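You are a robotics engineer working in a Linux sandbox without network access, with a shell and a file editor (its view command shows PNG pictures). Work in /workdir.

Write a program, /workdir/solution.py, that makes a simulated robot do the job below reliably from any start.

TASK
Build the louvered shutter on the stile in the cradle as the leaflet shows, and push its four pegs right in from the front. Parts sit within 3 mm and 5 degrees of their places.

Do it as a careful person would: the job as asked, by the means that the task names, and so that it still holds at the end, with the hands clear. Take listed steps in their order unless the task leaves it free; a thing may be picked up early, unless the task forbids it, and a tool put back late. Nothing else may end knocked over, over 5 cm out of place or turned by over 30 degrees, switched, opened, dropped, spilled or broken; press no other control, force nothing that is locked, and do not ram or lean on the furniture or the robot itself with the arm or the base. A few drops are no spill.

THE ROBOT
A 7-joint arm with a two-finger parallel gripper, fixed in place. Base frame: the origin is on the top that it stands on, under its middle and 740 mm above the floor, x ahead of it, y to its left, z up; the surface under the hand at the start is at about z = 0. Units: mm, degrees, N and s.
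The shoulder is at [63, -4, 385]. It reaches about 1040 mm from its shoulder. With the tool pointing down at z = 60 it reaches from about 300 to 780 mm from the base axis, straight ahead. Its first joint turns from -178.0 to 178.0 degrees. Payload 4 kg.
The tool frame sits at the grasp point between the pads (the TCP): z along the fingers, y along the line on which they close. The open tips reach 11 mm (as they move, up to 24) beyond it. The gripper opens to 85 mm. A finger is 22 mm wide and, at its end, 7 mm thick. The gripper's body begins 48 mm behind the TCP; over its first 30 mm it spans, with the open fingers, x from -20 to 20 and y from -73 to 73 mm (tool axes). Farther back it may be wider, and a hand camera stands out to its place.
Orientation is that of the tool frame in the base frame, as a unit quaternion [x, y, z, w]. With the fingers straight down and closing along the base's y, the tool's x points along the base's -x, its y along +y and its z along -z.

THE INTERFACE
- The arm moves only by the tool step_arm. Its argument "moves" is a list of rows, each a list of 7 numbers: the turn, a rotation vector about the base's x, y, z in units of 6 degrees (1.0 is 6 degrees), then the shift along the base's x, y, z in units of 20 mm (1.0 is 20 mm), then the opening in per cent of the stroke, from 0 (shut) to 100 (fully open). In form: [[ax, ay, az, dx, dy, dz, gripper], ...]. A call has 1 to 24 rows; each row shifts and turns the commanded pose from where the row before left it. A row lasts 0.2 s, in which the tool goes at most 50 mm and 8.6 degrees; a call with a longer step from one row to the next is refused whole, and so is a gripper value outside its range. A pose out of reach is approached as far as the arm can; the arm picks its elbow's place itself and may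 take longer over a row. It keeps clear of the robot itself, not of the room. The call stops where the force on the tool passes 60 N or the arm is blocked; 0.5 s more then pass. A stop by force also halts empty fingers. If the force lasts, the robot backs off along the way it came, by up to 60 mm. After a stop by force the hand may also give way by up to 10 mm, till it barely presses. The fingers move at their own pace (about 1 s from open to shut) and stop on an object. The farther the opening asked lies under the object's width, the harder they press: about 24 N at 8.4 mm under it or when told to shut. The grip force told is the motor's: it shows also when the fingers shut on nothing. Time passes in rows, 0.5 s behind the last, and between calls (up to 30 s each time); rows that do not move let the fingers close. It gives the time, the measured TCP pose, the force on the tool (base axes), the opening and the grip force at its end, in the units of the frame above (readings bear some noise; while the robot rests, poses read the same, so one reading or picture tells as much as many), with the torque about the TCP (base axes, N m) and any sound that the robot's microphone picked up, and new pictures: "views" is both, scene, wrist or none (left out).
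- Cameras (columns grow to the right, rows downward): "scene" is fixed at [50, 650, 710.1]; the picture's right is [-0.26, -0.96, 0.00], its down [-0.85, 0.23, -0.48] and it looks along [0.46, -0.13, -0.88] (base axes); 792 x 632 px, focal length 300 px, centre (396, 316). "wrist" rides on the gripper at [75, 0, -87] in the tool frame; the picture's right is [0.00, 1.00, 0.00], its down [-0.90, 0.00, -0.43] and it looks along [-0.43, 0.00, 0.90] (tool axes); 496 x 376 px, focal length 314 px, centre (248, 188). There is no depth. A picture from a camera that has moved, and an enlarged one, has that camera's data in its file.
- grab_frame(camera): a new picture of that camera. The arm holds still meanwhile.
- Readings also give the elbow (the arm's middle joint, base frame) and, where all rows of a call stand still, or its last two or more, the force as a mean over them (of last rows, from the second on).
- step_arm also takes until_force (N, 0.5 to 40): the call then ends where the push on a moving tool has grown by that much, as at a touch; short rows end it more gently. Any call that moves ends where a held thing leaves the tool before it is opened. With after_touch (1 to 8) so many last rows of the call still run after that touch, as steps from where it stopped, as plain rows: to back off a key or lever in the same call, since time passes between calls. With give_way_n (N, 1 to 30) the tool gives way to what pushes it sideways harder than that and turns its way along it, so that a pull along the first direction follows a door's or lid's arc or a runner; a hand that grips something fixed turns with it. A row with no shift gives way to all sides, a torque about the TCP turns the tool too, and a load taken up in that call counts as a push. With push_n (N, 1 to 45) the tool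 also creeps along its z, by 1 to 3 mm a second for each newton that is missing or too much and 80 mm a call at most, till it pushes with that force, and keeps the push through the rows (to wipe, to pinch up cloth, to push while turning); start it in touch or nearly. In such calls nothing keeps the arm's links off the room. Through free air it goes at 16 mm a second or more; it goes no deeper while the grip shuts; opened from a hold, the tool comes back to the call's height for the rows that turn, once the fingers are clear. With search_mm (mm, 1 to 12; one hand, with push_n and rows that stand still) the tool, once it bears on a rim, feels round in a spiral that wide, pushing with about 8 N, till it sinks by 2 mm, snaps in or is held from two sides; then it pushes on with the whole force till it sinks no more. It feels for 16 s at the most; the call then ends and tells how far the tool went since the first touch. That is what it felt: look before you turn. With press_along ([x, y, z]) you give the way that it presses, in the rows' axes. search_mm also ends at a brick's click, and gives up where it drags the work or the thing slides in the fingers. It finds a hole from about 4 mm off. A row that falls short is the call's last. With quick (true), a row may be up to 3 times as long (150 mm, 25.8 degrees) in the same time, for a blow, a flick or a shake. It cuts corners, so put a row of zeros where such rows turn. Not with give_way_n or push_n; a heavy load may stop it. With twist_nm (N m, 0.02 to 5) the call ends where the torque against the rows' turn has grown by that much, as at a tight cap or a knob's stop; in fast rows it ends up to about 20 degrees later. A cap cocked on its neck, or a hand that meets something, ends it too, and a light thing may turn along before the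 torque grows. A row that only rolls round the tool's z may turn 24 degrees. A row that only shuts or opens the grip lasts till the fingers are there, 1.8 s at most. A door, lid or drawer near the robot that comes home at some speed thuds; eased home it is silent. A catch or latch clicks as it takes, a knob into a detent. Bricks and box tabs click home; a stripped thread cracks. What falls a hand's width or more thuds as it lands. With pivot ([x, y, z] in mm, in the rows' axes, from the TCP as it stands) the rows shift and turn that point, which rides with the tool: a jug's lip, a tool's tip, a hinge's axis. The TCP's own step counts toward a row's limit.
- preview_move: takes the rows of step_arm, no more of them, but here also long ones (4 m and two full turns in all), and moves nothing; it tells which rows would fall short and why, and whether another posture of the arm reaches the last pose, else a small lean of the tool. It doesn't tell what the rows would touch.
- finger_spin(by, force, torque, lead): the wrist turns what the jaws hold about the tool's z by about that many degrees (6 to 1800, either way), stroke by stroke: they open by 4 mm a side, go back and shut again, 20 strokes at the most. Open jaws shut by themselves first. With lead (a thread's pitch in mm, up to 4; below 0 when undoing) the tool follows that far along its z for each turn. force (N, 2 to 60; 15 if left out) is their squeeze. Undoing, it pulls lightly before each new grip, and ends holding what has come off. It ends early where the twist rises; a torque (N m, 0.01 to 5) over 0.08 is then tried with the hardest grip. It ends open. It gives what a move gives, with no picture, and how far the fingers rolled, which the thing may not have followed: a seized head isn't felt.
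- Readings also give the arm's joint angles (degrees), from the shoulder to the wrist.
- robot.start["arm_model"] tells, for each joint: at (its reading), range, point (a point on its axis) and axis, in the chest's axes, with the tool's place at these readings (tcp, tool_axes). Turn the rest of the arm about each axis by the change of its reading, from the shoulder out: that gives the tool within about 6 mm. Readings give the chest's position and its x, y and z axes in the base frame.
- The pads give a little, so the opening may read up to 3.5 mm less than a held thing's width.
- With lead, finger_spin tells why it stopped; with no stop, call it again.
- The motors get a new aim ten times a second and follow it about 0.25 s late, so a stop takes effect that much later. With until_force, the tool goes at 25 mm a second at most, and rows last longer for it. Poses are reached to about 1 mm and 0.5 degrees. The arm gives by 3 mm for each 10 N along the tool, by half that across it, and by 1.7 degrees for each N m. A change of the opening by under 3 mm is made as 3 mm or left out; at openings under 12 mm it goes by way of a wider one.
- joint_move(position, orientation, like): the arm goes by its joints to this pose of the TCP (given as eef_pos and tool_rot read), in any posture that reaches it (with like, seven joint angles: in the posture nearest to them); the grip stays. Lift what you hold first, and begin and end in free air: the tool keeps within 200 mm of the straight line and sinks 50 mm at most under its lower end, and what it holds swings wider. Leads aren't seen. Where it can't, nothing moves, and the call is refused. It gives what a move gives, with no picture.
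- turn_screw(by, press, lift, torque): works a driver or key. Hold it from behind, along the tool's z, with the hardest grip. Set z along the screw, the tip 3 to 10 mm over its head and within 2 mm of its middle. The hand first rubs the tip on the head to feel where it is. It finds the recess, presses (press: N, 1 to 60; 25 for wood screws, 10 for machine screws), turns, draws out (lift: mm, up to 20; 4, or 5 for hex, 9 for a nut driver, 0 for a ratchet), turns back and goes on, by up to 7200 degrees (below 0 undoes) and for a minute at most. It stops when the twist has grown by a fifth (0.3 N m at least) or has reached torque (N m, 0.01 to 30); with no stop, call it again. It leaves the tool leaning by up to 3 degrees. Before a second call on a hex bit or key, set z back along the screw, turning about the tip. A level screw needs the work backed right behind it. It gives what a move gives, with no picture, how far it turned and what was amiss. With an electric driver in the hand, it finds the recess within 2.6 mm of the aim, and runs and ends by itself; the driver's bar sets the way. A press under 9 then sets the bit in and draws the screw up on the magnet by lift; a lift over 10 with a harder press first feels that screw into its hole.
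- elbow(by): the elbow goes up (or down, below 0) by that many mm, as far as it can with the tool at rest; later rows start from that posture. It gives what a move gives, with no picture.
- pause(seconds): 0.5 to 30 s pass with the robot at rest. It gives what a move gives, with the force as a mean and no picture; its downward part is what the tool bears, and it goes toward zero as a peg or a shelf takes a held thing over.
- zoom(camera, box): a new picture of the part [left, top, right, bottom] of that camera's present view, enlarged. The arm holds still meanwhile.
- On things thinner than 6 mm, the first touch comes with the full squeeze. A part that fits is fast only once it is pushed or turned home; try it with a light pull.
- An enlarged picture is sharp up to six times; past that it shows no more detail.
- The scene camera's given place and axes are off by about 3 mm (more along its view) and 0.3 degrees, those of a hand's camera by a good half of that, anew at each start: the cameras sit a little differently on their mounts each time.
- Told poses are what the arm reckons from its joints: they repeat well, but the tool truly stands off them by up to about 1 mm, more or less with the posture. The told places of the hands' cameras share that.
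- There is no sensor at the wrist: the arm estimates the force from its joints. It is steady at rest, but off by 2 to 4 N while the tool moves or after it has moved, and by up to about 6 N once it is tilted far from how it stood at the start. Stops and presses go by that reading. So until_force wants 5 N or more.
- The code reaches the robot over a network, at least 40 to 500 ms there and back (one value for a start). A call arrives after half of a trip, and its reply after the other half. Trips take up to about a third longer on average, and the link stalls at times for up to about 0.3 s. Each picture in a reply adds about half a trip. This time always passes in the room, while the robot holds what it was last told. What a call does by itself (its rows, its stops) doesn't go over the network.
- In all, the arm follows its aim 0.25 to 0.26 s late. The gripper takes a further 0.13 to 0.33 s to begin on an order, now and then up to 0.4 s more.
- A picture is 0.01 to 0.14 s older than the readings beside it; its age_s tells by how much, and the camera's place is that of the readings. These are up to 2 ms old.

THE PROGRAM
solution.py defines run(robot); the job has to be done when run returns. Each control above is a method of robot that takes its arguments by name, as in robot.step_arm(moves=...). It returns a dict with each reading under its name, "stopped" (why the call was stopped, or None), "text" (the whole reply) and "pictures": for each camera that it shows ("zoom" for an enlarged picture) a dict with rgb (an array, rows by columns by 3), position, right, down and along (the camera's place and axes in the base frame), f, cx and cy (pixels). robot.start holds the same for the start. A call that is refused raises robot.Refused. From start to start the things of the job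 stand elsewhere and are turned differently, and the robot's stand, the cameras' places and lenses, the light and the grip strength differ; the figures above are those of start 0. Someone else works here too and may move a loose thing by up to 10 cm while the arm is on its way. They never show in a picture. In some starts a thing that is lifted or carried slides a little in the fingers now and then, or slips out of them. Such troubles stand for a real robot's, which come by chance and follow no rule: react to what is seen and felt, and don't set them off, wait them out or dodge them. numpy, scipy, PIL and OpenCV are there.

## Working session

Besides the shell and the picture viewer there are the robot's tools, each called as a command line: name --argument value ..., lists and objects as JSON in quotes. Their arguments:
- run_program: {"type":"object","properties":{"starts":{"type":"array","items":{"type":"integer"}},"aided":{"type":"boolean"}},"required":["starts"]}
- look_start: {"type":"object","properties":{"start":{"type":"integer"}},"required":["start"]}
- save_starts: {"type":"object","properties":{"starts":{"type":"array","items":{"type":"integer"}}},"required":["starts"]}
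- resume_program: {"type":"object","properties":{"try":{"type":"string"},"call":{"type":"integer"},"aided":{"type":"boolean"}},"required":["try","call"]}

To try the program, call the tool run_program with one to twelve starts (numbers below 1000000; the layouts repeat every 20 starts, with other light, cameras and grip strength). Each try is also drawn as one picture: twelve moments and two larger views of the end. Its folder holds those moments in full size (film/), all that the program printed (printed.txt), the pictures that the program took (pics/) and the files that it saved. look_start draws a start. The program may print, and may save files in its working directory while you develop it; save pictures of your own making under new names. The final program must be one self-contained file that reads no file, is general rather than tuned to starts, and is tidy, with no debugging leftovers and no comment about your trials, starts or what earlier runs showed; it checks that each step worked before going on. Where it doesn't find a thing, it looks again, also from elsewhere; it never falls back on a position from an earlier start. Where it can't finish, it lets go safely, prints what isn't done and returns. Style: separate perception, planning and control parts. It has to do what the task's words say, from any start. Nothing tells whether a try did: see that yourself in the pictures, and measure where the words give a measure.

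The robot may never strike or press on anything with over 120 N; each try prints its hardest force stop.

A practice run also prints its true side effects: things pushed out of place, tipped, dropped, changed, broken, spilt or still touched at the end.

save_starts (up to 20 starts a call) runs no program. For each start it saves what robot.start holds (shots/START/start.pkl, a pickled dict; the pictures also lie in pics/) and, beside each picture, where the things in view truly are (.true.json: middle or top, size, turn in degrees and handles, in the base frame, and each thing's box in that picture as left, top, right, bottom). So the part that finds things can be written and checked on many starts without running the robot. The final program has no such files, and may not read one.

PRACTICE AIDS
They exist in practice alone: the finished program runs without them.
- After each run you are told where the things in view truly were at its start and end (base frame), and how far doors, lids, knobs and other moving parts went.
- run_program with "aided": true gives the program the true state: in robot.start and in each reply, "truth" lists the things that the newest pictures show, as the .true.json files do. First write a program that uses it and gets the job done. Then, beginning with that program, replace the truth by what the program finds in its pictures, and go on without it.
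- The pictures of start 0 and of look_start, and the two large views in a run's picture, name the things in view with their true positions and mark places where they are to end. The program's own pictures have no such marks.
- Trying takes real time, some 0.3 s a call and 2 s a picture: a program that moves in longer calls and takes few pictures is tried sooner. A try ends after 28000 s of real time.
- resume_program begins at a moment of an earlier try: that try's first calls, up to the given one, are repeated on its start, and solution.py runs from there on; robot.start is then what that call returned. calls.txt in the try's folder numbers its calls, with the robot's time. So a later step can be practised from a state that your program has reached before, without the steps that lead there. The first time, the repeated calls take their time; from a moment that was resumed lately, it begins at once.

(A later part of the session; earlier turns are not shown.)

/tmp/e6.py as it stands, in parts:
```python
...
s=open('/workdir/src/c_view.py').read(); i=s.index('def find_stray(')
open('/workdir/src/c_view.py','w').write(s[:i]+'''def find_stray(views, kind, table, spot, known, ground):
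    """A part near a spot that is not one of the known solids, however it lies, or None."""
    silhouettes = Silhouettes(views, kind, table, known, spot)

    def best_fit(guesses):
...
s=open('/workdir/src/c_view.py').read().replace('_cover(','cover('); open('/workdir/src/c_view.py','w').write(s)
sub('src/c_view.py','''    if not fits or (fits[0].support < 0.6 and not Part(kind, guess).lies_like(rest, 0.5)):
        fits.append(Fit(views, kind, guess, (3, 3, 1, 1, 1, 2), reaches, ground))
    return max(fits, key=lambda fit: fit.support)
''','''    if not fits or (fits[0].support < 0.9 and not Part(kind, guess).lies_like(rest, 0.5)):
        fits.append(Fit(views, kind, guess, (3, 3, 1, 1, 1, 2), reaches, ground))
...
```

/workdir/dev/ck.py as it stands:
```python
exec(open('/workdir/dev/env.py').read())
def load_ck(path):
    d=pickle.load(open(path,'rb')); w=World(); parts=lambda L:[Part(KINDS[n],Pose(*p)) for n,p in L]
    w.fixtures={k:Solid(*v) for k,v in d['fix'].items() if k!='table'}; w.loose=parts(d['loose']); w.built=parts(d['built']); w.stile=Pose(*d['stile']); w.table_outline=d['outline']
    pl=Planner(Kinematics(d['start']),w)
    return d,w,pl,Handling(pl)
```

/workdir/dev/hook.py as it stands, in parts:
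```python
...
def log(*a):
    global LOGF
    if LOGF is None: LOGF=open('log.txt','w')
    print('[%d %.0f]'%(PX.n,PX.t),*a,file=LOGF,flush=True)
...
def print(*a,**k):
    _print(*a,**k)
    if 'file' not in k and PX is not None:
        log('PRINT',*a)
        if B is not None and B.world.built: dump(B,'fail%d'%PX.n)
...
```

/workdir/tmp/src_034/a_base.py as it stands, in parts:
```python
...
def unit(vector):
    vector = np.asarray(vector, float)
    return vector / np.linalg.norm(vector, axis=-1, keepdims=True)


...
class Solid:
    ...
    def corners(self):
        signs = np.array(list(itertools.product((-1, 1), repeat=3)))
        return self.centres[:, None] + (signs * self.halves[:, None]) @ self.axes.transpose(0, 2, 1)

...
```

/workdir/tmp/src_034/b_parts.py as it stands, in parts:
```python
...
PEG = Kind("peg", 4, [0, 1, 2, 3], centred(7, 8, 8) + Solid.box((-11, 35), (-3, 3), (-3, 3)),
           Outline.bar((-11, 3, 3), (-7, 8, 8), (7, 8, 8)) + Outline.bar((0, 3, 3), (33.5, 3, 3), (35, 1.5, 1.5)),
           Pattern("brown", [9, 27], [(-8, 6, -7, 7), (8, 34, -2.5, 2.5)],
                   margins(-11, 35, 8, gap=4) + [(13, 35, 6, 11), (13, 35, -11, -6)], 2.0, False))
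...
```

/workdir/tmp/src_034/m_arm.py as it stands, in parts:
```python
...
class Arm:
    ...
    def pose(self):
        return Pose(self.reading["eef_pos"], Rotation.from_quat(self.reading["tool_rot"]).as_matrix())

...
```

```bash
cd /workdir; cat src/b_parts.py
```

```text
# -----------------------------------------------------------------------------
# The hand, in the tool frame, and the robot's stand, in the base frame.

def tip_reach(opening):
    """How far the fingertips reach beyond the TCP; they move on arcs."""
    return np.sqrt(57.15 ** 2 - (opening / 2 - 5.5) ** 2) - 32.65


def strut(start, end, half_x, half_y):
    """A box that runs between two (y, z) points of the tool's middle plane."""
    start, end = np.array([0, *start], float), np.array([0, *end], float)
    axes = axes_from(end - start, np.cross(end - start, EX))
    return Solid((start + end) / 2, [half_x, half_y, np.linalg.norm(end - start) / 2], axes)


def finger_solids(opening):
    """The two fingers' ends, and their links."""
    gap, tip = opening / 2, tip_reach(opening)
    end = Solid.box((-11, 11), (gap, gap + 7), (tip - 37.5, tip))
    end += Solid.box((-7.5, 7.5), (gap + 6, gap + 13.5), (tip - 40, tip - 5))
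    links = strut((gap + 8, tip - 9), (gap + 26, tip - 52), 7.5, 5)
    links += Solid.box((-14, 14), (gap, gap + 31), (tip - 60, tip - 41))
    links += strut((gap + 25, tip - 54), (53 + opening / 6, -84), 17, 7)
    links += strut((gap + 7, tip - 47), (13, -75), 19, 6)
    opposite = Pose(axes=turn(180 * EZ))
    return end + end.at(opposite), links + links.at(opposite)


PALM = (Solid.box((-20, 20), (-60, 60), (-95, -70)) + Solid.box((-20, 20), (-25, 25), (-70, -48))
        + Solid.box((-38, 38), (-22, 22), (-170, -88)) + Solid.box((-25, 25), (-42, 42), (-170, -80))
        + Solid.box((-57, -30), (-18, 18), (-125, -83)) + Solid.box((30, 78), (-46, 46), (-172, -135)))
LENS = Pose([75.0, 0.0, -87.0], turn(-25.5 * EY))
HAND_CAMERA = Solid.box((-13, 13), (-13, 13), (-26, 1)).at(LENS)
STAND = (Solid.box((-90, 120), (-130, 190), (78, 100)) + Solid.box((-100, 100), (-100, 100), (0, 80))
         + Solid.box((12, 108), (-48, 48), (100, 440)) + Solid.box((-85, -25), (110, 190), (100, 900)))
UNDER_STAND = Solid.box((-90, 120), (-130, 190), (0, 100))  # Its plate juts out over the table.


def hand_solid(opening):
    return sum(finger_solids(opening), Solid())


@functools.lru_cache(maxsize=None)
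def hand_skin(opening):
    ends, links = finger_solids(opening)
    return np.vstack([ends.skin(5.0), links.skin(10.0), (PALM + HAND_CAMERA).skin(20.0)])


# -----------------------------------------------------------------------------
# The parts. Each has its origin in its middle (a peg: in the middle of its head),
# x along it (a peg: toward its tip), and z up as it lies on the table.

SLOT_X, SLOT_ANGLE, SLOT_DEPTH = (np.arange(10) - 4.5) * 29.0, 35.0, 12.0
MORTISE_X, PEG_HOLE_DEPTH, PEG_HEAD = np.array([-172.0, 172.0]), 17.0, 18.0


class Pattern:
    """How a thing is told from above, on a map with cells of some size at one of some levels.

    `face` and `around` are rectangles (x0, x1, y0, y1) that do and don't have its colour.
    """

    def __init__(self, colour, levels, face, around, cell=3.0, reversible=True):
        self.colour, self.levels, self.face, self.around = colour, levels, face, around
        self.cell, self.reversible = cell, reversible


class Kind:
    """A kind of part: how many there are, its shape and its look.

    After any of the quarter turns about its length that are `alike`, it is the same as before.
    """

    def __init__(self, name, count, alike, solid, outline, pattern):
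        self.name, self.count, self.alike = name, count, alike
        self.solid, self.outline, self.pattern = solid, outline, pattern
        self.half = solid.halves[0]
        self.width = 2 * self.half[1]
        self.skin = solid.skin(8.0)
        self.length = np.ptp(self.skin[:, 0])
        self.underside = self.skin[self.skin[:, 2] < 0]


def quarter_turns(count):
    return Pose(axes=turn(90 * count * EX))


def centred(half_x, half_y, half_z):
    return Solid.box((-half_x, half_x), (-half_y, half_y), (-half_z, half_z))


def margins(x0, x1, half_y, gap=2.0, width=5.0):
    """Four strips round a rectangle."""
    return [(x0, x1, half_y + gap, half_y + gap + width), (x0, x1, -half_y - gap - width, -half_y - gap),
            (x0 - gap - width, x0 - gap, -half_y, half_y), (x1 + gap, x1 + gap + width, -half_y, half_y)]


def stile_outline(up):
    """A stile with its slots facing up (1) or down (-1)."""
    outline = Outline.bar((-195, 15, 18), (195, 15, 18), bevel=0.8)
    if up > 0:
        outline = outline.where(outline.points[:, 2] > 5)
    for x in MORTISE_X:
        for side in (-1, 1):
            centre = np.array([x, 15 * side, up * (18 - PEG_HOLE_DEPTH)])
            outline += Outline.hole(centre, 3.45 * side * EZ, 3.45 * EX)
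    return outline


def slotted_face(up):
    outline = Outline()
    for x in SLOT_X:
        outline += Outline.hole(np.array([x, 0, 18 * up]), 16.35 * heading(SLOT_ANGLE),
                                3.3 * up * heading(SLOT_ANGLE + 90))
    for x in MORTISE_X:
        outline += Outline.hole(np.array([x, 0, 18 * up]), 14.35 * EX, 5.3 * up * EY)
    return outline


def slot_patches():
    """Small squares that lie within the slots and mortises."""
    spots = [x * EX + step * heading(SLOT_ANGLE) for x in SLOT_X for step in np.linspace(-13, 13, 7)]
    spots += [(x + step) * EX for x in MORTISE_X for step in np.linspace(-11, 11, 12)]
    return [(x - 1.8, x + 1.8, y - 1.8, y + 1.8) for x, y, _ in spots]


def rail_outline():
    outline = Outline.bar((-62, 22.5, 15), (62, 22.5, 15), bevel=0.8)
    outline += Outline.bar((-89, 12.5, 3.5), (-87.5, 14, 5), (87.5, 14, 5), (89, 12.5, 3.5))
    for x in (-62 - PEG_HOLE_DEPTH, 62 + PEG_HOLE_DEPTH):
        for side in (-1, 1):
            outline += Outline.hole(np.array([x, 0, 5 * side]), 3.8 * side * EX, 3.8 * EY)
    return outline


LOWER_STILE = Kind("lower stile", 1, [0], centred(195, 15, 18), stile_outline(1) + slotted_face(1),
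                   Pattern("bright", [54], [(-194, 194, -14, 14)], slot_patches()))
UPPER_STILE = Kind("upper stile", 1, [0], centred(195, 15, 18), stile_outline(-1) + slotted_face(-1),
                   Pattern("cream", [28], [(-193, 193, -12, 12), (-193, -180, -12, 12), (180, 193, -12, 12)],
                           margins(-195, 195, 15, gap=7)))
RAIL = Kind("rail", 2, [0, 2], centred(62, 22.5, 15) + centred(89, 14, 5), rail_outline(),
            Pattern("cream", [22], [(-60, 60, -20, 20), (62, 86, -12, 12), (-86, -62, -12, 12)],
                    margins(-89, 89, 22.5, gap=6)))
SLAT = Kind("slat", 10, [0, 2], centred(73.5, 16, 3),
            Outline.bar((-73.5, 14.5, 1.5), (-72, 16, 3), (72, 16, 3), (73.5, 14.5, 1.5)),
            Pattern("yellow", [16, 5, 40], [(-72, 72, -15, 15)], margins(-73.5, 73.5, 16)))
PEG = Kind("peg", 4, [0, 1, 2, 3], centred(7, 8, 8) + Solid.box((-11, 35), (-3, 3), (-3, 3)),
           Outline.bar((-11, 3, 3), (-7, 8, 8), (7, 8, 8)) + Outline.bar((0, 3, 3), (33.5, 3, 3), (35, 1.5, 1.5)),
           Pattern("brown", [9, 27], [(-8, 6, -7, 7), (8, 34, -2.5, 2.5)],
                   margins(-11, 35, 8, gap=4) + [(13, 35, 6, 11), (13, 35, -11, -6)], 2.0, False))

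TABLE = Solid.box((-2000, 2000), (-2000, 2000), (-500, 0))

# The cradle, with the two sticks that are fixed beside it, in the lower stile's frame: -y is the front.
CRADLE = sum([Solid.box((-215, 215), (-40, 40), (-36, -18)), Solid.box((-211, 211), (-16, 16), (-18, -6))]
             + [Solid.box((x - 25, x + 25), (-33, 33), (-18, 8)) for x in (-100, 100)]
             + [Solid.box((-341, 281), (y - 6.5, y + 6.5), (-36, -24)) for y in (-113, -193)], Solid())

# The leaflet on its stand, from the middle of its lower edge; it leans toward y.
LEAFLET = (Solid.box((-218, 218), (-5, 12), (0, 315)).at(Pose(axes=turn(-30 * EX)))
           + Solid.box((-218, 218), (100, 190), (0, 180)))
LEAFLET_FOOT = Pattern("white", [0], [(-208, 208, 3, 12)],
                       [(-208, 208, -12, -3), (218, 232, 0, 8), (-232, -218, 0, 8)], reversible=False)


class Part:
    """A part of some kind at a pose. A `stray` one was dropped or moved, and may lie on others."""

    def __init__(self, kind, pose, stray=False):
        self.kind, self.pose, self.stray = kind, pose, stray

    @property
    def solid(self):
        return self.kind.solid.at(self.pose)

    @property
    def side(self):
        """The number of quarter turns about the part's length that brings its z nearest to straight up."""
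        return int(np.argmax([(self.pose @ quarter_turns(count)).z[2] for count in range(4)]))

    def stances(self):
        """The poses that describe this part equally well, with the same side up."""
        return [self.pose, self.pose.reversed()] if self.kind.pattern.reversible else [self.pose]

    def lies_like(self, pose, slack):
        """Whether both ends of the part are that near to where they would be at the pose."""
        probes = np.array([[1, 1, 0], [-1, -1, 0]]) * [self.kind.length / 2, self.kind.half[1], 0]
        return any(np.abs(stance(probes) - pose(probes)).max() < slack for stance in self.stances())


def on_table(kind, pose):
    """The pose moved up or down until the part touches the table."""
    return pose.shifted(-pose(kind.skin)[:, 2].min() * EZ)


def settled(kind, pose, ground):
    """The pose in which a part rests on the ground's solids when laid at this place and bearing."""
    level = Pose(pose.p * [1, 1, 0], turn(bearing(pose.x) * EZ))
    points = kind.underside
    inset = points - np.clip(points, -3.0, 3.0)
    lifts = ground.near(level.p, 220).top_under(level(inset), 70.0) - points[:, 2]
    planes = ConvexHull(np.vstack([np.column_stack([points[:, :2], lifts]), -100 * EZ])).equations
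    planes = planes[planes[:, 2] > 0.01]
    heights = -planes[:, 3] / planes[:, 2]
    best = np.argmin(heights - 0.1 * planes[:, 2])
    return level @ Pose(heights[best] * EZ, axes_from(planes[best, :3], np.cross(planes[best, :3], EX)))
```

```bash
cd /workdir; cat > tmp/t51.py <<'E'
exec(open('/workdir/dev/ck.py').read())
import json
np.set_printoptions(suppress=True,linewidth=200)
R='/workdir/runs/036_start56/'
def ray(n,u,v):
    j=json.load(open(R+'pics/%s.json'%n)); j=j.get('camera',j)
    return j,u,v
print(json.load(open(R+'pics/741_wrist.json')))
d,w,pl,h=load_ck(R+'ck_peg4.pkl')
L=w.fixtures['leaflet']; print(L.corners().round())
E
OMP_NUM_THREADS=1 python3 tmp/t51.py; sed -n '/^def stray_spots/,/^def right_way/p' src/c_view.py
```

```text
{'position': [314.0, 671.3, 292.6], 'right': [0.9347, -0.3555, 0.0013], 'down': [-0.354, -0.9305, 0.0947], 'along': [-0.0324, -0.089, -0.9955], 'f': 314.3, 'cx': 248.0, 'cy': 188.0, 'age_s': 0.037}
[[[234. 249.   2.]
  [ 77. 256. 275.]
  [219. 250.  -6.]
  [ 62. 257. 267.]
  [253. 685.   2.]
  [ 96. 692. 275.]
  [239. 685.  -6.]
  [ 81. 692. 267.]]

 [[130. 254.   0.]
  [130. 254. 180.]
  [ 40. 258.   0.]
  [ 40. 258. 180.]
  [149. 689.   0.]
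  [149. 689. 180.]
  [ 59. 693.   0.]
  [ 59. 693. 180.]]]
def stray_spots(views, kind, table, centre, known, overhang):
    """Scores and places near the table where the kind's colour shows with no known solid to explain it."""
    reach, width = max(6.0, kind.half[0] / 2), 0.7 * kind.half[1]
    patch, spots = Pattern(kind.pattern.colour, [], [(-reach, reach, -width, width)], [], kind.pattern.cell), []
    for level in (10, 45):
        plan = Plan(views, patch, table, level, centre, 660, known.grown(3))
        plan.likeness[overhang(plan.points) > 70] = -0.5
        spots += [(score, pose.p) for score, pose in plan.candidates(0.12, 300)]
    return spots


class Silhouettes:
    """Where some views show a kind's colour round a spot (1) and where they don't (-1).

    They tell nothing (0) where a known solid shows, or a stretch of that colour too broad for a part.
    """

    def __init__(self, views, kind, table, known, spot):
        self.views, self.kind, self.spot, self.maps = views, kind, spot, []
        for view in views:
            colour = colour_map(view.rgb, kind.pattern.colour, table)
            size = int((kind.width + 45) * view.f / np.linalg.norm(view.camera.p - spot))
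            broad = cv2.morphologyEx((colour > 0.3).astype(np.uint8), cv2.MORPH_OPEN, np.ones((size, size)))
            narrow = 1 - cv2.dilate(broad, np.ones((9, 9)))
            self.maps.append(view.clear * view.free_of(known.grown(1.5)) * narrow * (2 * colour - 1))

    def _votes(self, points):
        """Each view's value at a 2-D array of points."""
        pixels = [view.project(points) for view in self.views]
        return np.array([view.sample(values, where) * view.inside(where)
                         for view, values, where in zip(self.views, self.maps, pixels)])

    def cover(self, places, axes):
        """For each pose, the area of the kind's colour that the part would cover, less that of other colours."""
        points = self.kind.solid.skin(self.kind.length / 9) * 0.9
        points = places[:, None] + points @ axes.transpose(0, 2, 1)
        votes = np.where(points[..., 2] < -1, -1, self._votes(points)).mean(axis=2)
        faces = np.prod(self.kind.half) / self.kind.half
        areas = [np.abs(np.einsum("ij,ijk->ik", unit(view.camera.p - places), axes)) @ faces for view in self.views]
        return (votes * areas).sum(axis=0)

    def poses(self):
        """Poses near the spot that match the silhouettes, found by trying many and varying the best."""
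        spot, length, random = self.spot, self.kind.length, np.random.default_rng(0)
        ticks = np.linspace(-1, 1, 70) * (0.7 * length + 50)
        grid = np.stack(np.meshgrid(spot[0] + ticks, spot[1] + ticks, np.arange(3, 150, 5)), axis=-1)
        votes = self._votes(grid.reshape(len(ticks), -1, 3)).reshape(len(self.views), -1)
        hull = grid.reshape(-1, 3)[(votes.min(axis=0) > -0.3) & (votes.sum(axis=0) > 1.2)]
        if len(hull) < 10:
            return []
        first, second = hull[random.integers(len(hull), size=(2, 3000))]
        along = unit(second - first + random.normal(size=first.shape))
        across = unit(np.cross(along, random.normal(size=first.shape)))
        places, axes = (first + second) / 2, np.stack([along, across, np.cross(along, across)], axis=2)
        for spread in np.geomspace(length / 12, 0.7, 14):
            best = np.repeat(np.argsort(-self.cover(places, axes))[:100], 15)
            steps = spread * random.normal(size=(len(best), 6)) * random.random((len(best), 1))
            places = places[best] + steps[:, :3]
            axes = axes[best] @ Rotation.from_rotvec(2 * steps[:, 3:] / [self.kind.width, length, length]).as_matrix()
        return [Pose(places[i], axes[i]) for i in np.argsort(-self.cover(places, axes))[:60:20]]


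def right_way_round(views, part, obstacles):
```

```bash
cd /workdir; cat >> tmp/t51.py <<'E'
A=[];B=[]
for n,u,v in (('741_wrist',149,157),('743_wrist',203,99),('745_wrist',195,62),('704_wrist',210,308),('752_wrist',177,162)):
    j=json.load(open(R+'pics/%s.json'%n)); r=unit(np.array(j['along'])+(u-j['cx'])/j['f']*np.array(j['right'])+(v-j['cy'])/j['f']*np.array(j['down']))
    p=np.array(j['position']); print(n,p,(p+r*(12-p[2])/r[2]).round())
E
OMP_NUM_THREADS=1 python3 tmp/t51.py | tail -5; sed -n '/^def right_way/,$p' src/c_view.py; ls shots/16/pics; python3 -c "
import json;print([ (t['name'],t.get('middle')) for t in json.load(open('/workdir/shots/16/pics/000_scene.true.json')) if 'peg' in t['name']])" 
```

```text
741_wrist [314.  671.3 292.6] [233. 703.  12.]
743_wrist [399.5 567.9 256.5] [234. 701.  12.]
745_wrist [270.2 725.2 283.7] [233. 703.  12.]
704_wrist [503.1 506.7 256.7] [210. 732.  12.]
752_wrist [346.4 659.  560.5] [232. 703.  12.]
def right_way_round(views, part, obstacles):
    """The part's pose, or that after a half turn about its length if the views show it so."""
    poses = [part.pose, part.pose @ quarter_turns(2)]
    fits = [Fit(views, part.kind, pose, (1, 2, 2, 2, 1, 1), obstacles=obstacles) for pose in poses]
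    return poses[np.argmax([fit.merit for fit in fits])]


def find_stray(views, kind, table, spot, known, ground):
    """A part near a spot that is not one of the known solids, however it lies, or None."""
    silhouettes = Silhouettes(views, kind, table, known, spot)

    def best_fit(guesses):
        fits = [Fit(views, kind, guess, (4, 4, 4, 10, 3, 3), (5.0, 2.5, 1.2, 0.8), ground) for guess in guesses]
        covers = silhouettes.cover(*(np.array(values) for values in zip(*((fit.pose.p, fit.pose.R) for fit in fits))))
        return max((fit for fit, cover in zip(fits, covers) if cover >= min(0.5 * covers.max(), covers.max())),
                   key=lambda fit: fit.merit)

    poses = silhouettes.poses()
    if not poses:
        return None
    poses += [Pose(pose.p, axes_from(np.cross(pose.x, np.cross(EZ, pose.x)), np.cross(EZ, pose.x))) for pose in poses]
    sides = [quarter_turns(count) for count in range(4 // len(kind.alike))]
    fit = best_fit(pose @ side for pose in poses for side in sides)
    for _ in range(2):
        pose = max((fit.pose @ quarter_turns(count) for count in kind.alike), key=lambda pose: pose.z[2])
        beside = [pose.shifted(shift * pose.y) for shift in np.linspace(-1, 1, 7) * kind.half[1]]
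        fit = best_fit(beside + [settled(kind, guess, ground) for guess in beside] + [pose @ side for side in sides[1:]]
                       + [pose.shifted(shift * pose.x) for shift in np.linspace(-1, 1, 12) * kind.length / 7])
    if fit.support < 0.5:
        return None
    pose = max((fit.pose @ quarter_turns(count) for count in kind.alike), key=lambda pose: pose.z[2])
    return Part(kind, fit_lying(views, kind, pose, ground, (2.5, 1.5, 0.8)).pose, stray=True)


000_scene.json
000_scene.png
000_scene.true.json
000_wrist.json
000_wrist.png
000_wrist.true.jsonTraceback (most recent call last):
  File "<string>", line 2, in <module>
    import json;print([ (t['name'],t.get('middle')) for t in json.load(open('/workdir/shots/16/pics/000_scene.true.json')) if 'peg' in t['name']])
                                                                                                                                       ~^^^^^^^^
TypeError: string indices must be integers, not 'str'
```

```bash
cd /workdir; ls -d runs/*start16 runs/*start36; python3 - <<'E'
exec(open('/workdir/dev/ck.py').read())
import glob
for r in sorted(glob.glob('runs/*start16')+glob.glob('runs/*start36')+['runs/036_start56']):
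    try:
        d,w,pl,h=load_ck(r+'/ck_rail1.pkl')
        print(r,[(p.pose.p.round().tolist()) for p in w.loose if p.kind is PEG])
    except Exception as e: print(r,e)
import json
t=json.load(open('/workdir/shots/16/pics/000_scene.true.json')); print(str(t)[-900:])
E
cat dev/dry.py | head -120
```

```text
runs/006_start16
runs/007_start16
runs/015_start16
runs/026_start16
runs/030_start36
runs/006_start16 [Errno 2] No such file or directory: 'runs/006_start16/ck_rail1.pkl'
runs/007_start16 [Errno 2] No such file or directory: 'runs/007_start16/ck_rail1.pkl'
runs/015_start16 [Errno 2] No such file or directory: 'runs/015_start16/ck_rail1.pkl'
runs/026_start16 [[322.0, 650.0, 8.0], [203.0, 733.0, 8.0], [365.0, 491.0, 8.0], [296.0, 485.0, 8.0]]
runs/030_start36 [[323.0, 652.0, 8.0], [204.0, 735.0, 8.0], [298.0, 487.0, 8.0], [366.0, 492.0, 8.0]]
runs/036_start56 [[205.0, 734.0, 8.0], [325.0, 651.0, 8.0], [367.0, 491.0, 8.0], [299.0, 484.0, 8.0]]
oot_top_z': [12.0, 18.0], 'box': [364, 280, 434, 308]}, {'name': 'louver slat', 'centre': [473.0, 435.0, 15.0], 'size': [32.0, 6.0, 147.0], 'yaw': 92.0, 'tilt': 90, 'foot_top_z': [12.0, 18.0], 'box': [349, 300, 421, 328]}, {'name': 'louver slat', 'centre': [477.0, 505.0, 15.0], 'size': [32.0, 6.0, 147.0], 'yaw': 94.0, 'tilt': 90, 'foot_top_z': [12.0, 18.0], 'box': [338, 332, 411, 359]}, {'name': 'square walnut peg', 'centre': [296.0, 498.0, 8.0], 'size': [16.0, 46.0, 16.0], 'yaw': 6.0, 'tilt': 0, 'foot_top_z': [0.0, 16.0], 'box': [457, 352, 467, 375]}, {'name': 'square walnut peg', 'centre': [355.0, 497.0, 8.0], 'size': [16.0, 46.0, 16.0], 'yaw': 68.0, 'tilt': 0, 'foot_top_z': [0.0, 16.0], 'box': [423, 347, 444, 364]}, {'name': 'square walnut peg', 'centre': [314.0, 645.0, 8.0], 'size': [16.0, 46.0, 16.0], 'yaw': 125.0, 'tilt':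 0, 'foot_top_z': [0.0, 16.0], 'box': [427, 430, 450, 444]}]}
"""dry run: planning only, perfect perception, random drops.  usage: dry.py pdrop seed layouts..."""
__name__='x'; exec(open('/workdir/dev/feas.py').read())
import types,traceback
class Refused(Exception): pass
class Dry:
    Refused=Refused
    def __init__(s,st,kin):
        s.start=st; s.kin=kin; s.pose=Pose(st['eef_pos'],Rotation.from_quat(st['tool_rot']).as_matrix()); s.q=np.array(st['joint angles']); s.w=85.; s.stop=0; s.drop=None; s.events=[]; s.n=0
    def reading(s,stopped=None):
        s.n+=1
        return {'eef_pos':s.pose.p,'tool_rot':Rotation.from_matrix(s.pose.R).as_quat(),'joint angles':s.q,'ft_force':np.zeros(3),'width':s.w,'stopped':stopped}
    def tick(s,dt):
        if s.drop is None or B.arm.held is None: return False
        s.drop-=dt
        if s.drop>0: return False
        s.drop=None; s.stop=0; s.w=0; land(B.arm.held.kind,s.pose@B.arm.held.pose); return True
    def step_arm(s,moves,**k):
        for m in moves:
            p=s.pose.turned(np.array(m[:3])*6).shifted(np.array(m[3:6])*20); q=s.kin.nearest(p,s.q)
            if q is None: say('  ! unreachable row',p.p.round(),s.q.round()); return s.reading('fell short')
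            if np.abs(q-s.q)[3:].max()>40: say('  ! jump',s.q.round(),q.round())
            s.pose,s.q=p,q; s.w=max(m[6]*0.85,s.stop)
            if m[6]>0: s.stop=0
            if s.tick(0.2): return s.reading('left the tool')
        s.tick(0.0); s.drop=s.drop and max(s.drop-0.7,0.01)
        return s.reading()
    def joint_move(s,position,like,orientation):
        like=np.array(like); sw=s.kin.sweep(s.q,like)
        for p,q in sw:
            s.pose,s.q=p,q
            if s.tick(2.8/len(sw)): return s.reading('left the tool')
        s.pose=Pose(position,Rotation.from_quat(orientation).as_matrix()); return s.reading()
def say(*a): OUT.append(' '.join(map(str,a)))
def land(kind,pose,side=None,spread=25):
    w=B.world; ground=w.solid()
    for i in range(200):
        upright=abs(pose.x[2])>0.7 or kind is PEG
        yaw=RNG.uniform(0,360) if upright else bearing(pose.x)+RNG.normal()*20
        p=Pose(pose.p*[1,1,0]+RNG.normal(size=3)*[1,1,0]*(spread+25*(upright and kind is not PEG)+i/4),turn(yaw*EZ))
        k=(RNG.choice([0,0,0,1]) if kind is RAIL else RNG.choice([0,0,0,0,1,2,3]) if kind is UPPER_STILE else 0) if side is None else side
        r=settled(kind,p,ground) if k==0 else on_table(kind,p@quarter_turns(-k))
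        if r.z[2]<0.85 and k==0: continue
        if (ground+STAND).distance(r(kind.skin)).min()<(-3 if k==0 else -0.1) or w.overhang(r.p[None])[0]>25 or r.p[2]>60: continue
        break
    part=Part(kind,r,True); HIDDEN.append(part); say('  drop',kind.name,'side',part.side,'at',w.stile.local(r.p).round(),'x',(w.stile.R.T@r.x).round(2),'z%.2f'%r.z[2],'r%.0f'%np.hypot(*r.p[:2]))
class F:
    def __init__(s,p): s.pose=p; s.support=s.end_support=1; s.count=100
fit_lying=lambda views,kind,guess,*a: F(guess)
fit_held=lambda views,held,tool,ob: F(tool@held.pose)
fit_placed=lambda views,part,ob: F(part.pose)
is_in_place=lambda *a: True
peg_gap=lambda views,*a: 0 if views else say('  ! no peg view') or 0
Arm.view=lambda s,points=None: types.SimpleNamespace(camera=s.pose@s.camera,clear=1,free_of=lambda x:1)
def _survey(s):
    s.overview(s.OVERVIEW)
    for part in list(HIDDEN): _examine(s,part.kind,part.pose.p)
def _examine(s,kind,spot):
    views=[]; points=spot*[1,1,0]+[[x,y,25] for x in (-30,30) for y in (-30,30)]
    for _ in range(3): views+=s.look_at(points,240+0.6*kind.length,unlike=[v.camera.p for v in views])
    if len(views)<3: say('  ! views',len(views))
    part=next(p for p in HIDDEN if p.kind is kind); HIDDEN.remove(part); part.stray=True; s.world.loose.append(part); return True
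Lookout.survey=_survey; Lookout.examine=_examine
Loose=list
_lose=World.lose
def lose(s,p):
    if p in s.loose: HIDDEN.append(p)
    _lose(s,p)
World.lose=lose
_take=Porter.take
def take(s,pick):
    R.stop=0; s.arm.set_opening0=s.arm.set_opening
    def so(o):
        if o==0: R.stop=pick.grip.width; HIDDEN.remove(pick.part); R.drop=RNG.uniform(0.1,7) if RNG.random()<PD else None
        return Arm.set_opening(s.arm,o)
    s.arm.set_opening=so
    if pick.cost>3.5 or pick.part.stray: say('  take',pick.part.kind.name,gd(pick.grip),'c%.1f'%pick.cost)
    try: return _take(s,pick)
    finally: del s.arm.set_opening
Porter.take=take
_turn=Porter.turn_over
def turn_over(s,part):
    r=_turn(s,part)
    if r and part not in s.world.loose:
        rest=part.pose; k=part.side
        tilt=angle_between((rest@quarter_turns(k)).z,EZ)
        k=0 if k in part.kind.alike or part.kind is RAIL else k
        if part.kind is not UPPER_STILE or abs(rest.z[2])>0.3: k=0 if rest.z[2]>0 or part.kind is not UPPER_STILE else (1 if (rest@quarter_turns(1)).z[2]>0 else 3)
        part.pose=on_table(part.kind,Pose(rest.p,turn(bearing(rest.x)*EZ))@quarter_turns(-k)); say('  turned to',part.side); HIDDEN.append(part)
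    return r
Porter.turn_over=turn_over
_drag=Porter.drag
def drag(s,part):
    a=part.pose.p.copy(); t=time.time(); r=_drag(s,part); say('  drag',r,part.kind.name,(s.world.stile.R.T@(part.pose.p-a)).round(),'%.0fs'%(time.time()-t))
    if r and abs(part.pose.z[2])>0.85 and part.side==0: part.pose=settled(part.kind,part.pose,s.world.solid(part))
    return r
Porter.drag=drag
_pinch=Builder.pinch_peg
def pinch(s,*a): _pinch(s,*a); return 0
Builder.pinch_peg=pinch
_poke=Builder.poke_peg
def poke(s,*a): _poke(s,*a); return 0
Builder.poke_peg=poke
_print=print
def print(*a): say(' *',*a)
def fresh(s,seed=0,pd=0):
    global B,R,HIDDEN,OUT,RNG,PD
    w,pl,h=setup(s); st=start(s); R=Dry(st,pl.kinematics); B=Builder(R); B.world.__dict__.update(w.__dict__); B.world.loose=Loose(w.loose); HIDDEN=[]; OUT=[]; RNG=np.random.default_rng(seed*100+s); PD=pd
    return B
def job(s,seed,pd):
    fresh(s,seed,pd); t=time.time(); ok=True
    for name,step in B.steps()[1:]:
        n=len(OUT)
        try: ok=B.attempt(name,step)
        except Exception: say(traceback.format_exc()); ok=False
        if len(OUT)>n: OUT.insert(n,' = '+name)
        if not ok: break
    return ok,name,time.time()-t
if sys.argv[0].endswith('dry.py'):
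  for s in map(int,sys.argv[3:]):
    ok,name,t=job(s,int(sys.argv[2]),float(sys.argv[1])); _print('LAYOUT',s,'OK' if ok else 'FAILED '+name,'%.0fs'%t,R.n,flush=True)
```

```bash
cd /workdir; sed -n '/===== peg 4/,$p' runs/030_start36/log.txt | cut -c1-200 | head -30;  sed -n '/===== peg 4/,$p' runs/026_start16/log.txt | cut -c1-200 | head -20; grep -c dragplan runs/03*/log.txt | grep -v ':0'; grep -h "dragplan peg" runs/0[23]*/log.txt
```

```text
[551 1168] ===== peg 4
[551 1168] turnplan peg 0 None
[551 1168] dragplan peg (array([208., 732.,  41.]), array([-0.35,  0.31, -0.88]), array([108., -62.,  -0.]))
[557 1182] STOP stopped in row 5: the force on the tool changed by as much as was asked; the commanded pose now lies on the row's line, as far along as the tool got F [-0.7, 0.5, 2.2]
[558 1183] feel 6.5 err [0.4 0.9 6.4] F [-1.4 -2.1 10. ] T [-0.43, -0.11, 0.17]
[569 1210] fit lying peg [ 0.19 -0.11 -0.33] rv [-1.89 -1.74 -0.04] sup 0.87 end 0.87 n 235
[569 1210] stray peg [312. 673.   8.] 3 ('[250.19 720.28   8.  ] rv [  0.     0.   157.96]', array([-0.93,  0.38,  0.  ]), array([0., 0., 1.]))
[569 1210] turnplan peg 0 None
[569 1210] dragplan peg (array([251., 724.,  42.]), array([ 0.07,  0.25, -0.97]), array([ 23., -40.,  -0.]))
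[573 1220] STOP stopped in row 5: the force on the tool changed by as much as was asked; the commanded pose now lies on the row's line, as far along as the tool got F [0.3, 0.9, 0.8]
[574 1221] feel 8.0 err [-0.1  1.1  7.9] F [-0.6 -3.2  9.8] T [-0.34, 0.17, 0.08]
[584 1243] fit lying peg [-0.17 -0.07  0.84] rv [-1.87 -3.61  0.44] sup 0.92 end 0.92 n 246
[584 1243] stray peg [273. 680.   8.] 3 ('[265.46 687.93   8.  ] rv [  0.     0.   169.26]', array([-0.98,  0.19,  0.  ]), array([0., 0., 1.]))
[587 1254] fit lying peg [ 0.15  0.02 -0.  ] rv [0.   0.   0.03] sup 0.98 end 0.98 n 86
[588 1257] feel 1.2 err [-0.   0.1  0.7] F [-1.5  1.9  0.9] T [-0.48, -0.2, 0.07]
[589 1258] opening 0 -> 16.1 grip 26.3
[593 1265] fit held peg [-0.89  0.27  0.58] rv [ 0.05 -0.25 -0.17] sup 0.80 end 0.77 n 35
[593 1265] fit built upper stile [ 0.11 -0.24  0.64] rv [-0.   -0.   -0.01] sup 1.00 end 1.00 n 20
[596 1269] feel 0.0 err [0.4 0.2 0. ] F [-0.5  1.6 -1.1] T [-0.34, -0.14, 0.11]
[597 1271] feel 0.1 err [ 0.5  0.1 -0.5] F [-0.5  0.1  1.6] T [-0.12, -0.19, 0.09]
[598 1272] opening 21.1 -> 20.6 grip 0.0
[602 1284] feel -0.5 err [ 0.3 -0.7 -0.7] F [-1.2  0.6  0.8] T [-0.01, -0.14, -0.02]
[603 1289] opening 0 -> 47.6 grip 26.8
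[604 1291] opening 85.0 -> 85.0 grip 0.2
[605 1292] pinch -0.4
[605 1292] ===== checking the pegs
[609 1298] fit built lower stile [-0.13 -0.39  0.68] rv [ 0.    0.   -0.03] sup 0.97 end 1.00 n 29
[609 1298] gap 0.9
[613 1304] fit built lower stile [-0.67  0.3  -0.84] rv [0.   0.   0.01] sup 0.77 end 0.50 n 20
[613 1304] gap 1.0
runs/030_start30/log.txt:3
runs/030_start32/log.txt:1
runs/030_start36/log.txt:3
runs/031_start40/log.txt:6
runs/031_start43/log.txt:1
runs/031_start49/log.txt:7
runs/031_start52/log.txt:1
runs/035_start38/log.txt:3
runs/035_start39/log.txt:1
runs/035_start50/log.txt:3
runs/036_start55/log.txt:1
runs/036_start56/log.txt:2
runs/036_start59/log.txt:2
[679 1460] dragplan peg (array([207., 730.,  41.]), array([-0.35,  0.31, -0.88]), array([ 87., -50.,  -0.]))
[694 1494] dragplan peg (array([213., 722.,  41.]), array([-0.35,  0.31, -0.88]), array([ 69., -40.,  -0.]))
[877 1872] dragplan peg None
[1066 2328] dragplan peg None
[1279 2864] dragplan peg None
[1358 3074] dragplan peg None
[853 2021] dragplan peg None
[876 2078] dragplan peg None
[1040 2495] dragplan peg None
[551 1168] dragplan peg (array([208., 732.,  41.]), array([-0.35,  0.31, -0.88]), array([108., -62.,  -0.]))
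[569 1210] dragplan peg (array([251., 724.,  42.]), array([ 0.07,  0.25, -0.97]), array([ 23., -40.,  -0.]))
[966 1974] dragplan peg (array([442., 455.,  41.]), array([ 0.,  0., -1.]), array([-23.,   6.,   0.]))
[1101 2267] dragplan peg (array([400., 481.,  40.]), array([ 0.,  0., -1.]), array([16.,  0.,  0.]))
[669 1374] dragplan peg (array([209., 731.,  41.]), array([-0.35,  0.31, -0.88]), array([108., -63.,  -0.]))
```

```bash
cd /workdir; python3 - <<'E'
import re,glob,numpy as np
rows=[]
for f in sorted(glob.glob('runs/02[5-9]*/log.txt')+glob.glob('runs/03*/log.txt')):
    L=open(f).read().split('\n')
    for i,l in enumerate(L):
        m=re.search(r'fit held (slat|rail|upper stile|peg) \[(.*?)\] rv \[(.*?)\] sup ([\d.]+)',l)
        if m:
            p=np.array(m[2].split(),float); r=np.array(m[3].split(),float)
            nxt='final' if 'built lower' in L[i+1] or 'shifted' in L[i+1] else 'other'
            rows.append((m[1],nxt,np.linalg.norm(p),np.linalg.norm(r),float(m[4]),f,l))
for k in ('slat','rail','upper stile','peg'):
  for ph in ('final','other'):
    a=[r for r in rows if r[0]==k and r[1]==ph]
    if a: print(k,ph,len(a),'rot',np.histogram([r[3] for r in a],[0,2,4,6,9,12,16,25,90])[0],'shift',np.histogram([r[2] for r in a],[0,2,4,6,9,12,16,25,90])[0],'lowsup',sum(r[4]<0.45 for r in a))
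for r in rows:
    if r[0] in('slat','rail') and (r[3]>6 or r[2]>9 or r[4]<0.45): print(r[1],r[5][5:16],r[6])
E
sed -n '/^def is_in_place/,/^def /p;/^def fit_held/,/^def /p;/^def fit_placed/,/^def /p' src/c_view.py
```

```text
slat final 421 rot [400  12   6   2   1   0   0   0] shift [301 111   4   1   0   1   3   0] lowsup 1
slat other 442 rot [410  17   7   0   0   0   7   1] shift [379  43  10   1   0   3   3   3] lowsup 0
rail final 88 rot [87  1  0  0  0  0  0  0] shift [68 17  1  2  0  0  0  0] lowsup 0
rail other 25 rot [25  0  0  0  0  0  0  0] shift [16  8  0  1  0  0  0  0] lowsup 0
upper stile final 1 rot [0 1 0 0 0 0 0 0] shift [1 0 0 0 0 0 0 0] lowsup 1
upper stile other 203 rot [200   1   1   1   0   0   0   0] shift [185  11   6   1   0   0   0   0] lowsup 0
peg final 84 rot [73  2  2  0  0  1  4  2] shift [68  9  2  3  1  1  0  0] lowsup 1
peg other 148 rot [112  21   9   2   0   0   1   3] shift [115  27   2   2   1   1   0   0] lowsup 1
other 026_start16 [459 1012] fit held slat [-12.63   0.46   1.85] rv [ 0.61 -0.06 -0.11] sup 0.76 end 0.50 n 51
other 026_start16 [630 1356] fit held slat [ -5.84   0.96 -25.33] rv [ 1.07 21.47  0.12] sup 1.00 end 1.00 n 92
other 031_start38 [309 654] fit held slat [ -4.82  -1.13 -23.74] rv [-0.5  22.37  0.08] sup 1.00 end 1.00 n 97
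final 031_start38 [425 917] fit held slat [  3.79  -1.03 -17.  ] rv [-0.59 11.52 -0.28] sup 0.76 end 0.30 n 50
other 031_start46 [326 650] fit held slat [ -3.17  -1.49 -25.77] rv [-0.25 19.2  -0.17] sup 0.71 end 0.23 n 67
other 035_start38 [178 394] fit held slat [ -4.28  -0.1  -23.61] rv [-0.03 24.84 -0.01] sup 0.90 end 1.00 n 56
other 035_start38 [245 509] fit held slat [ -0.83  -0.61 -12.78] rv [ 0.18 16.93  0.05] sup 0.99 end 0.98 n 94
other 035_start41 [197 407] fit held slat [ -1.82  -0.39 -24.18] rv [ 0.49 26.65  0.25] sup 0.82 end 0.63 n 79
final 036_start55 [281 568] fit held slat [  6.09  -1.24 -16.86] rv [ 1.    7.84 -0.38] sup 1.00 end 1.00 n 65
final 036_start55 [533 1100] fit held slat [  6.93  -1.34 -16.4 ] rv [ 0.22  8.27 -0.3 ] sup 1.00 end 1.00 n 66
final 036_start56 [455 932] fit held slat [-14.7   -0.18  -0.76] rv [ 0.28  0.36 -0.23] sup 0.38 end 0.75 n 23
other 036_start56 [461 947] fit held slat [ -0.47  -1.65 -30.98] rv [-0.06 17.83 -0.21] sup 1.00 end 1.00 n 101
other 036_start59 [204 412] fit held slat [ -0.39  -0.79 -12.22] rv [ 0.22 16.32 -0.04] sup 1.00 end 1.00 n 96
def fit_held(views, held, tool, obstacles):
    """The fit of a held part, which can slide and turn only in the plane of the pads.

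    The long stile shows too little of its ends to tell a slide along it, and glare can make a peg faint.
    """
    closing = np.abs(held.pose.R[1]) > 0.5
    play, slides = (0.2, [0]) if held.kind is UPPER_STILE else (3, [0, 9, -9, 18, -18])
    freedom = (*np.where(closing, 0.3, [play, 2, 2]), *np.where(closing, 3, 0.45))
    fits, contrast = [], 2.0 if held.kind is PEG else 4.0
    for slide, swing in itertools.product(slides, (0, 4, -4, 8, -8, 13, -13, 19, -19, 26, -26, 34, -34)):
        guess = tool @ held.pose.shifted(slide * held.pose.x * [1, 0, 1]).turned(swing * EY, 8 * EZ)
        fits.append(Fit(views, held.kind, guess, freedom, (4.0, 1.5, 0.7), obstacles, contrast=contrast))
        best = max(fits, key=lambda fit: fit.merit * (1.2 if fit is fits[0] else 1))
        if best.support > 0.8 and best.end_support > 0.55:
            break
    return best


def fit_placed(views, part, obstacles):
def fit_placed(views, part, obstacles):
    """The fit of a part that is in its known place, which shows the small errors of the hand's pose there."""
    shifts = 1.5 - 0.8 * np.abs(part.pose.R[2])
    return Fit(views, part.kind, part.pose, (*shifts, *(0.1 * np.abs(part.pose.R[2]))), (3.0, 1.2, 0.6), obstacles)


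def is_in_place(views, part, obstacles):
def is_in_place(views, part, obstacles):
    """Whether a part that was built in shows where it belongs, give or take some lean."""
    return Fit(views, part.kind, part.pose, (1, 1.5, 3, 0.5, 2, 0.7), (6.0, 3.0, 1.5, 0.8), obstacles).support > 0.5


def peg_gap(views, seat, stile, obstacles):
```

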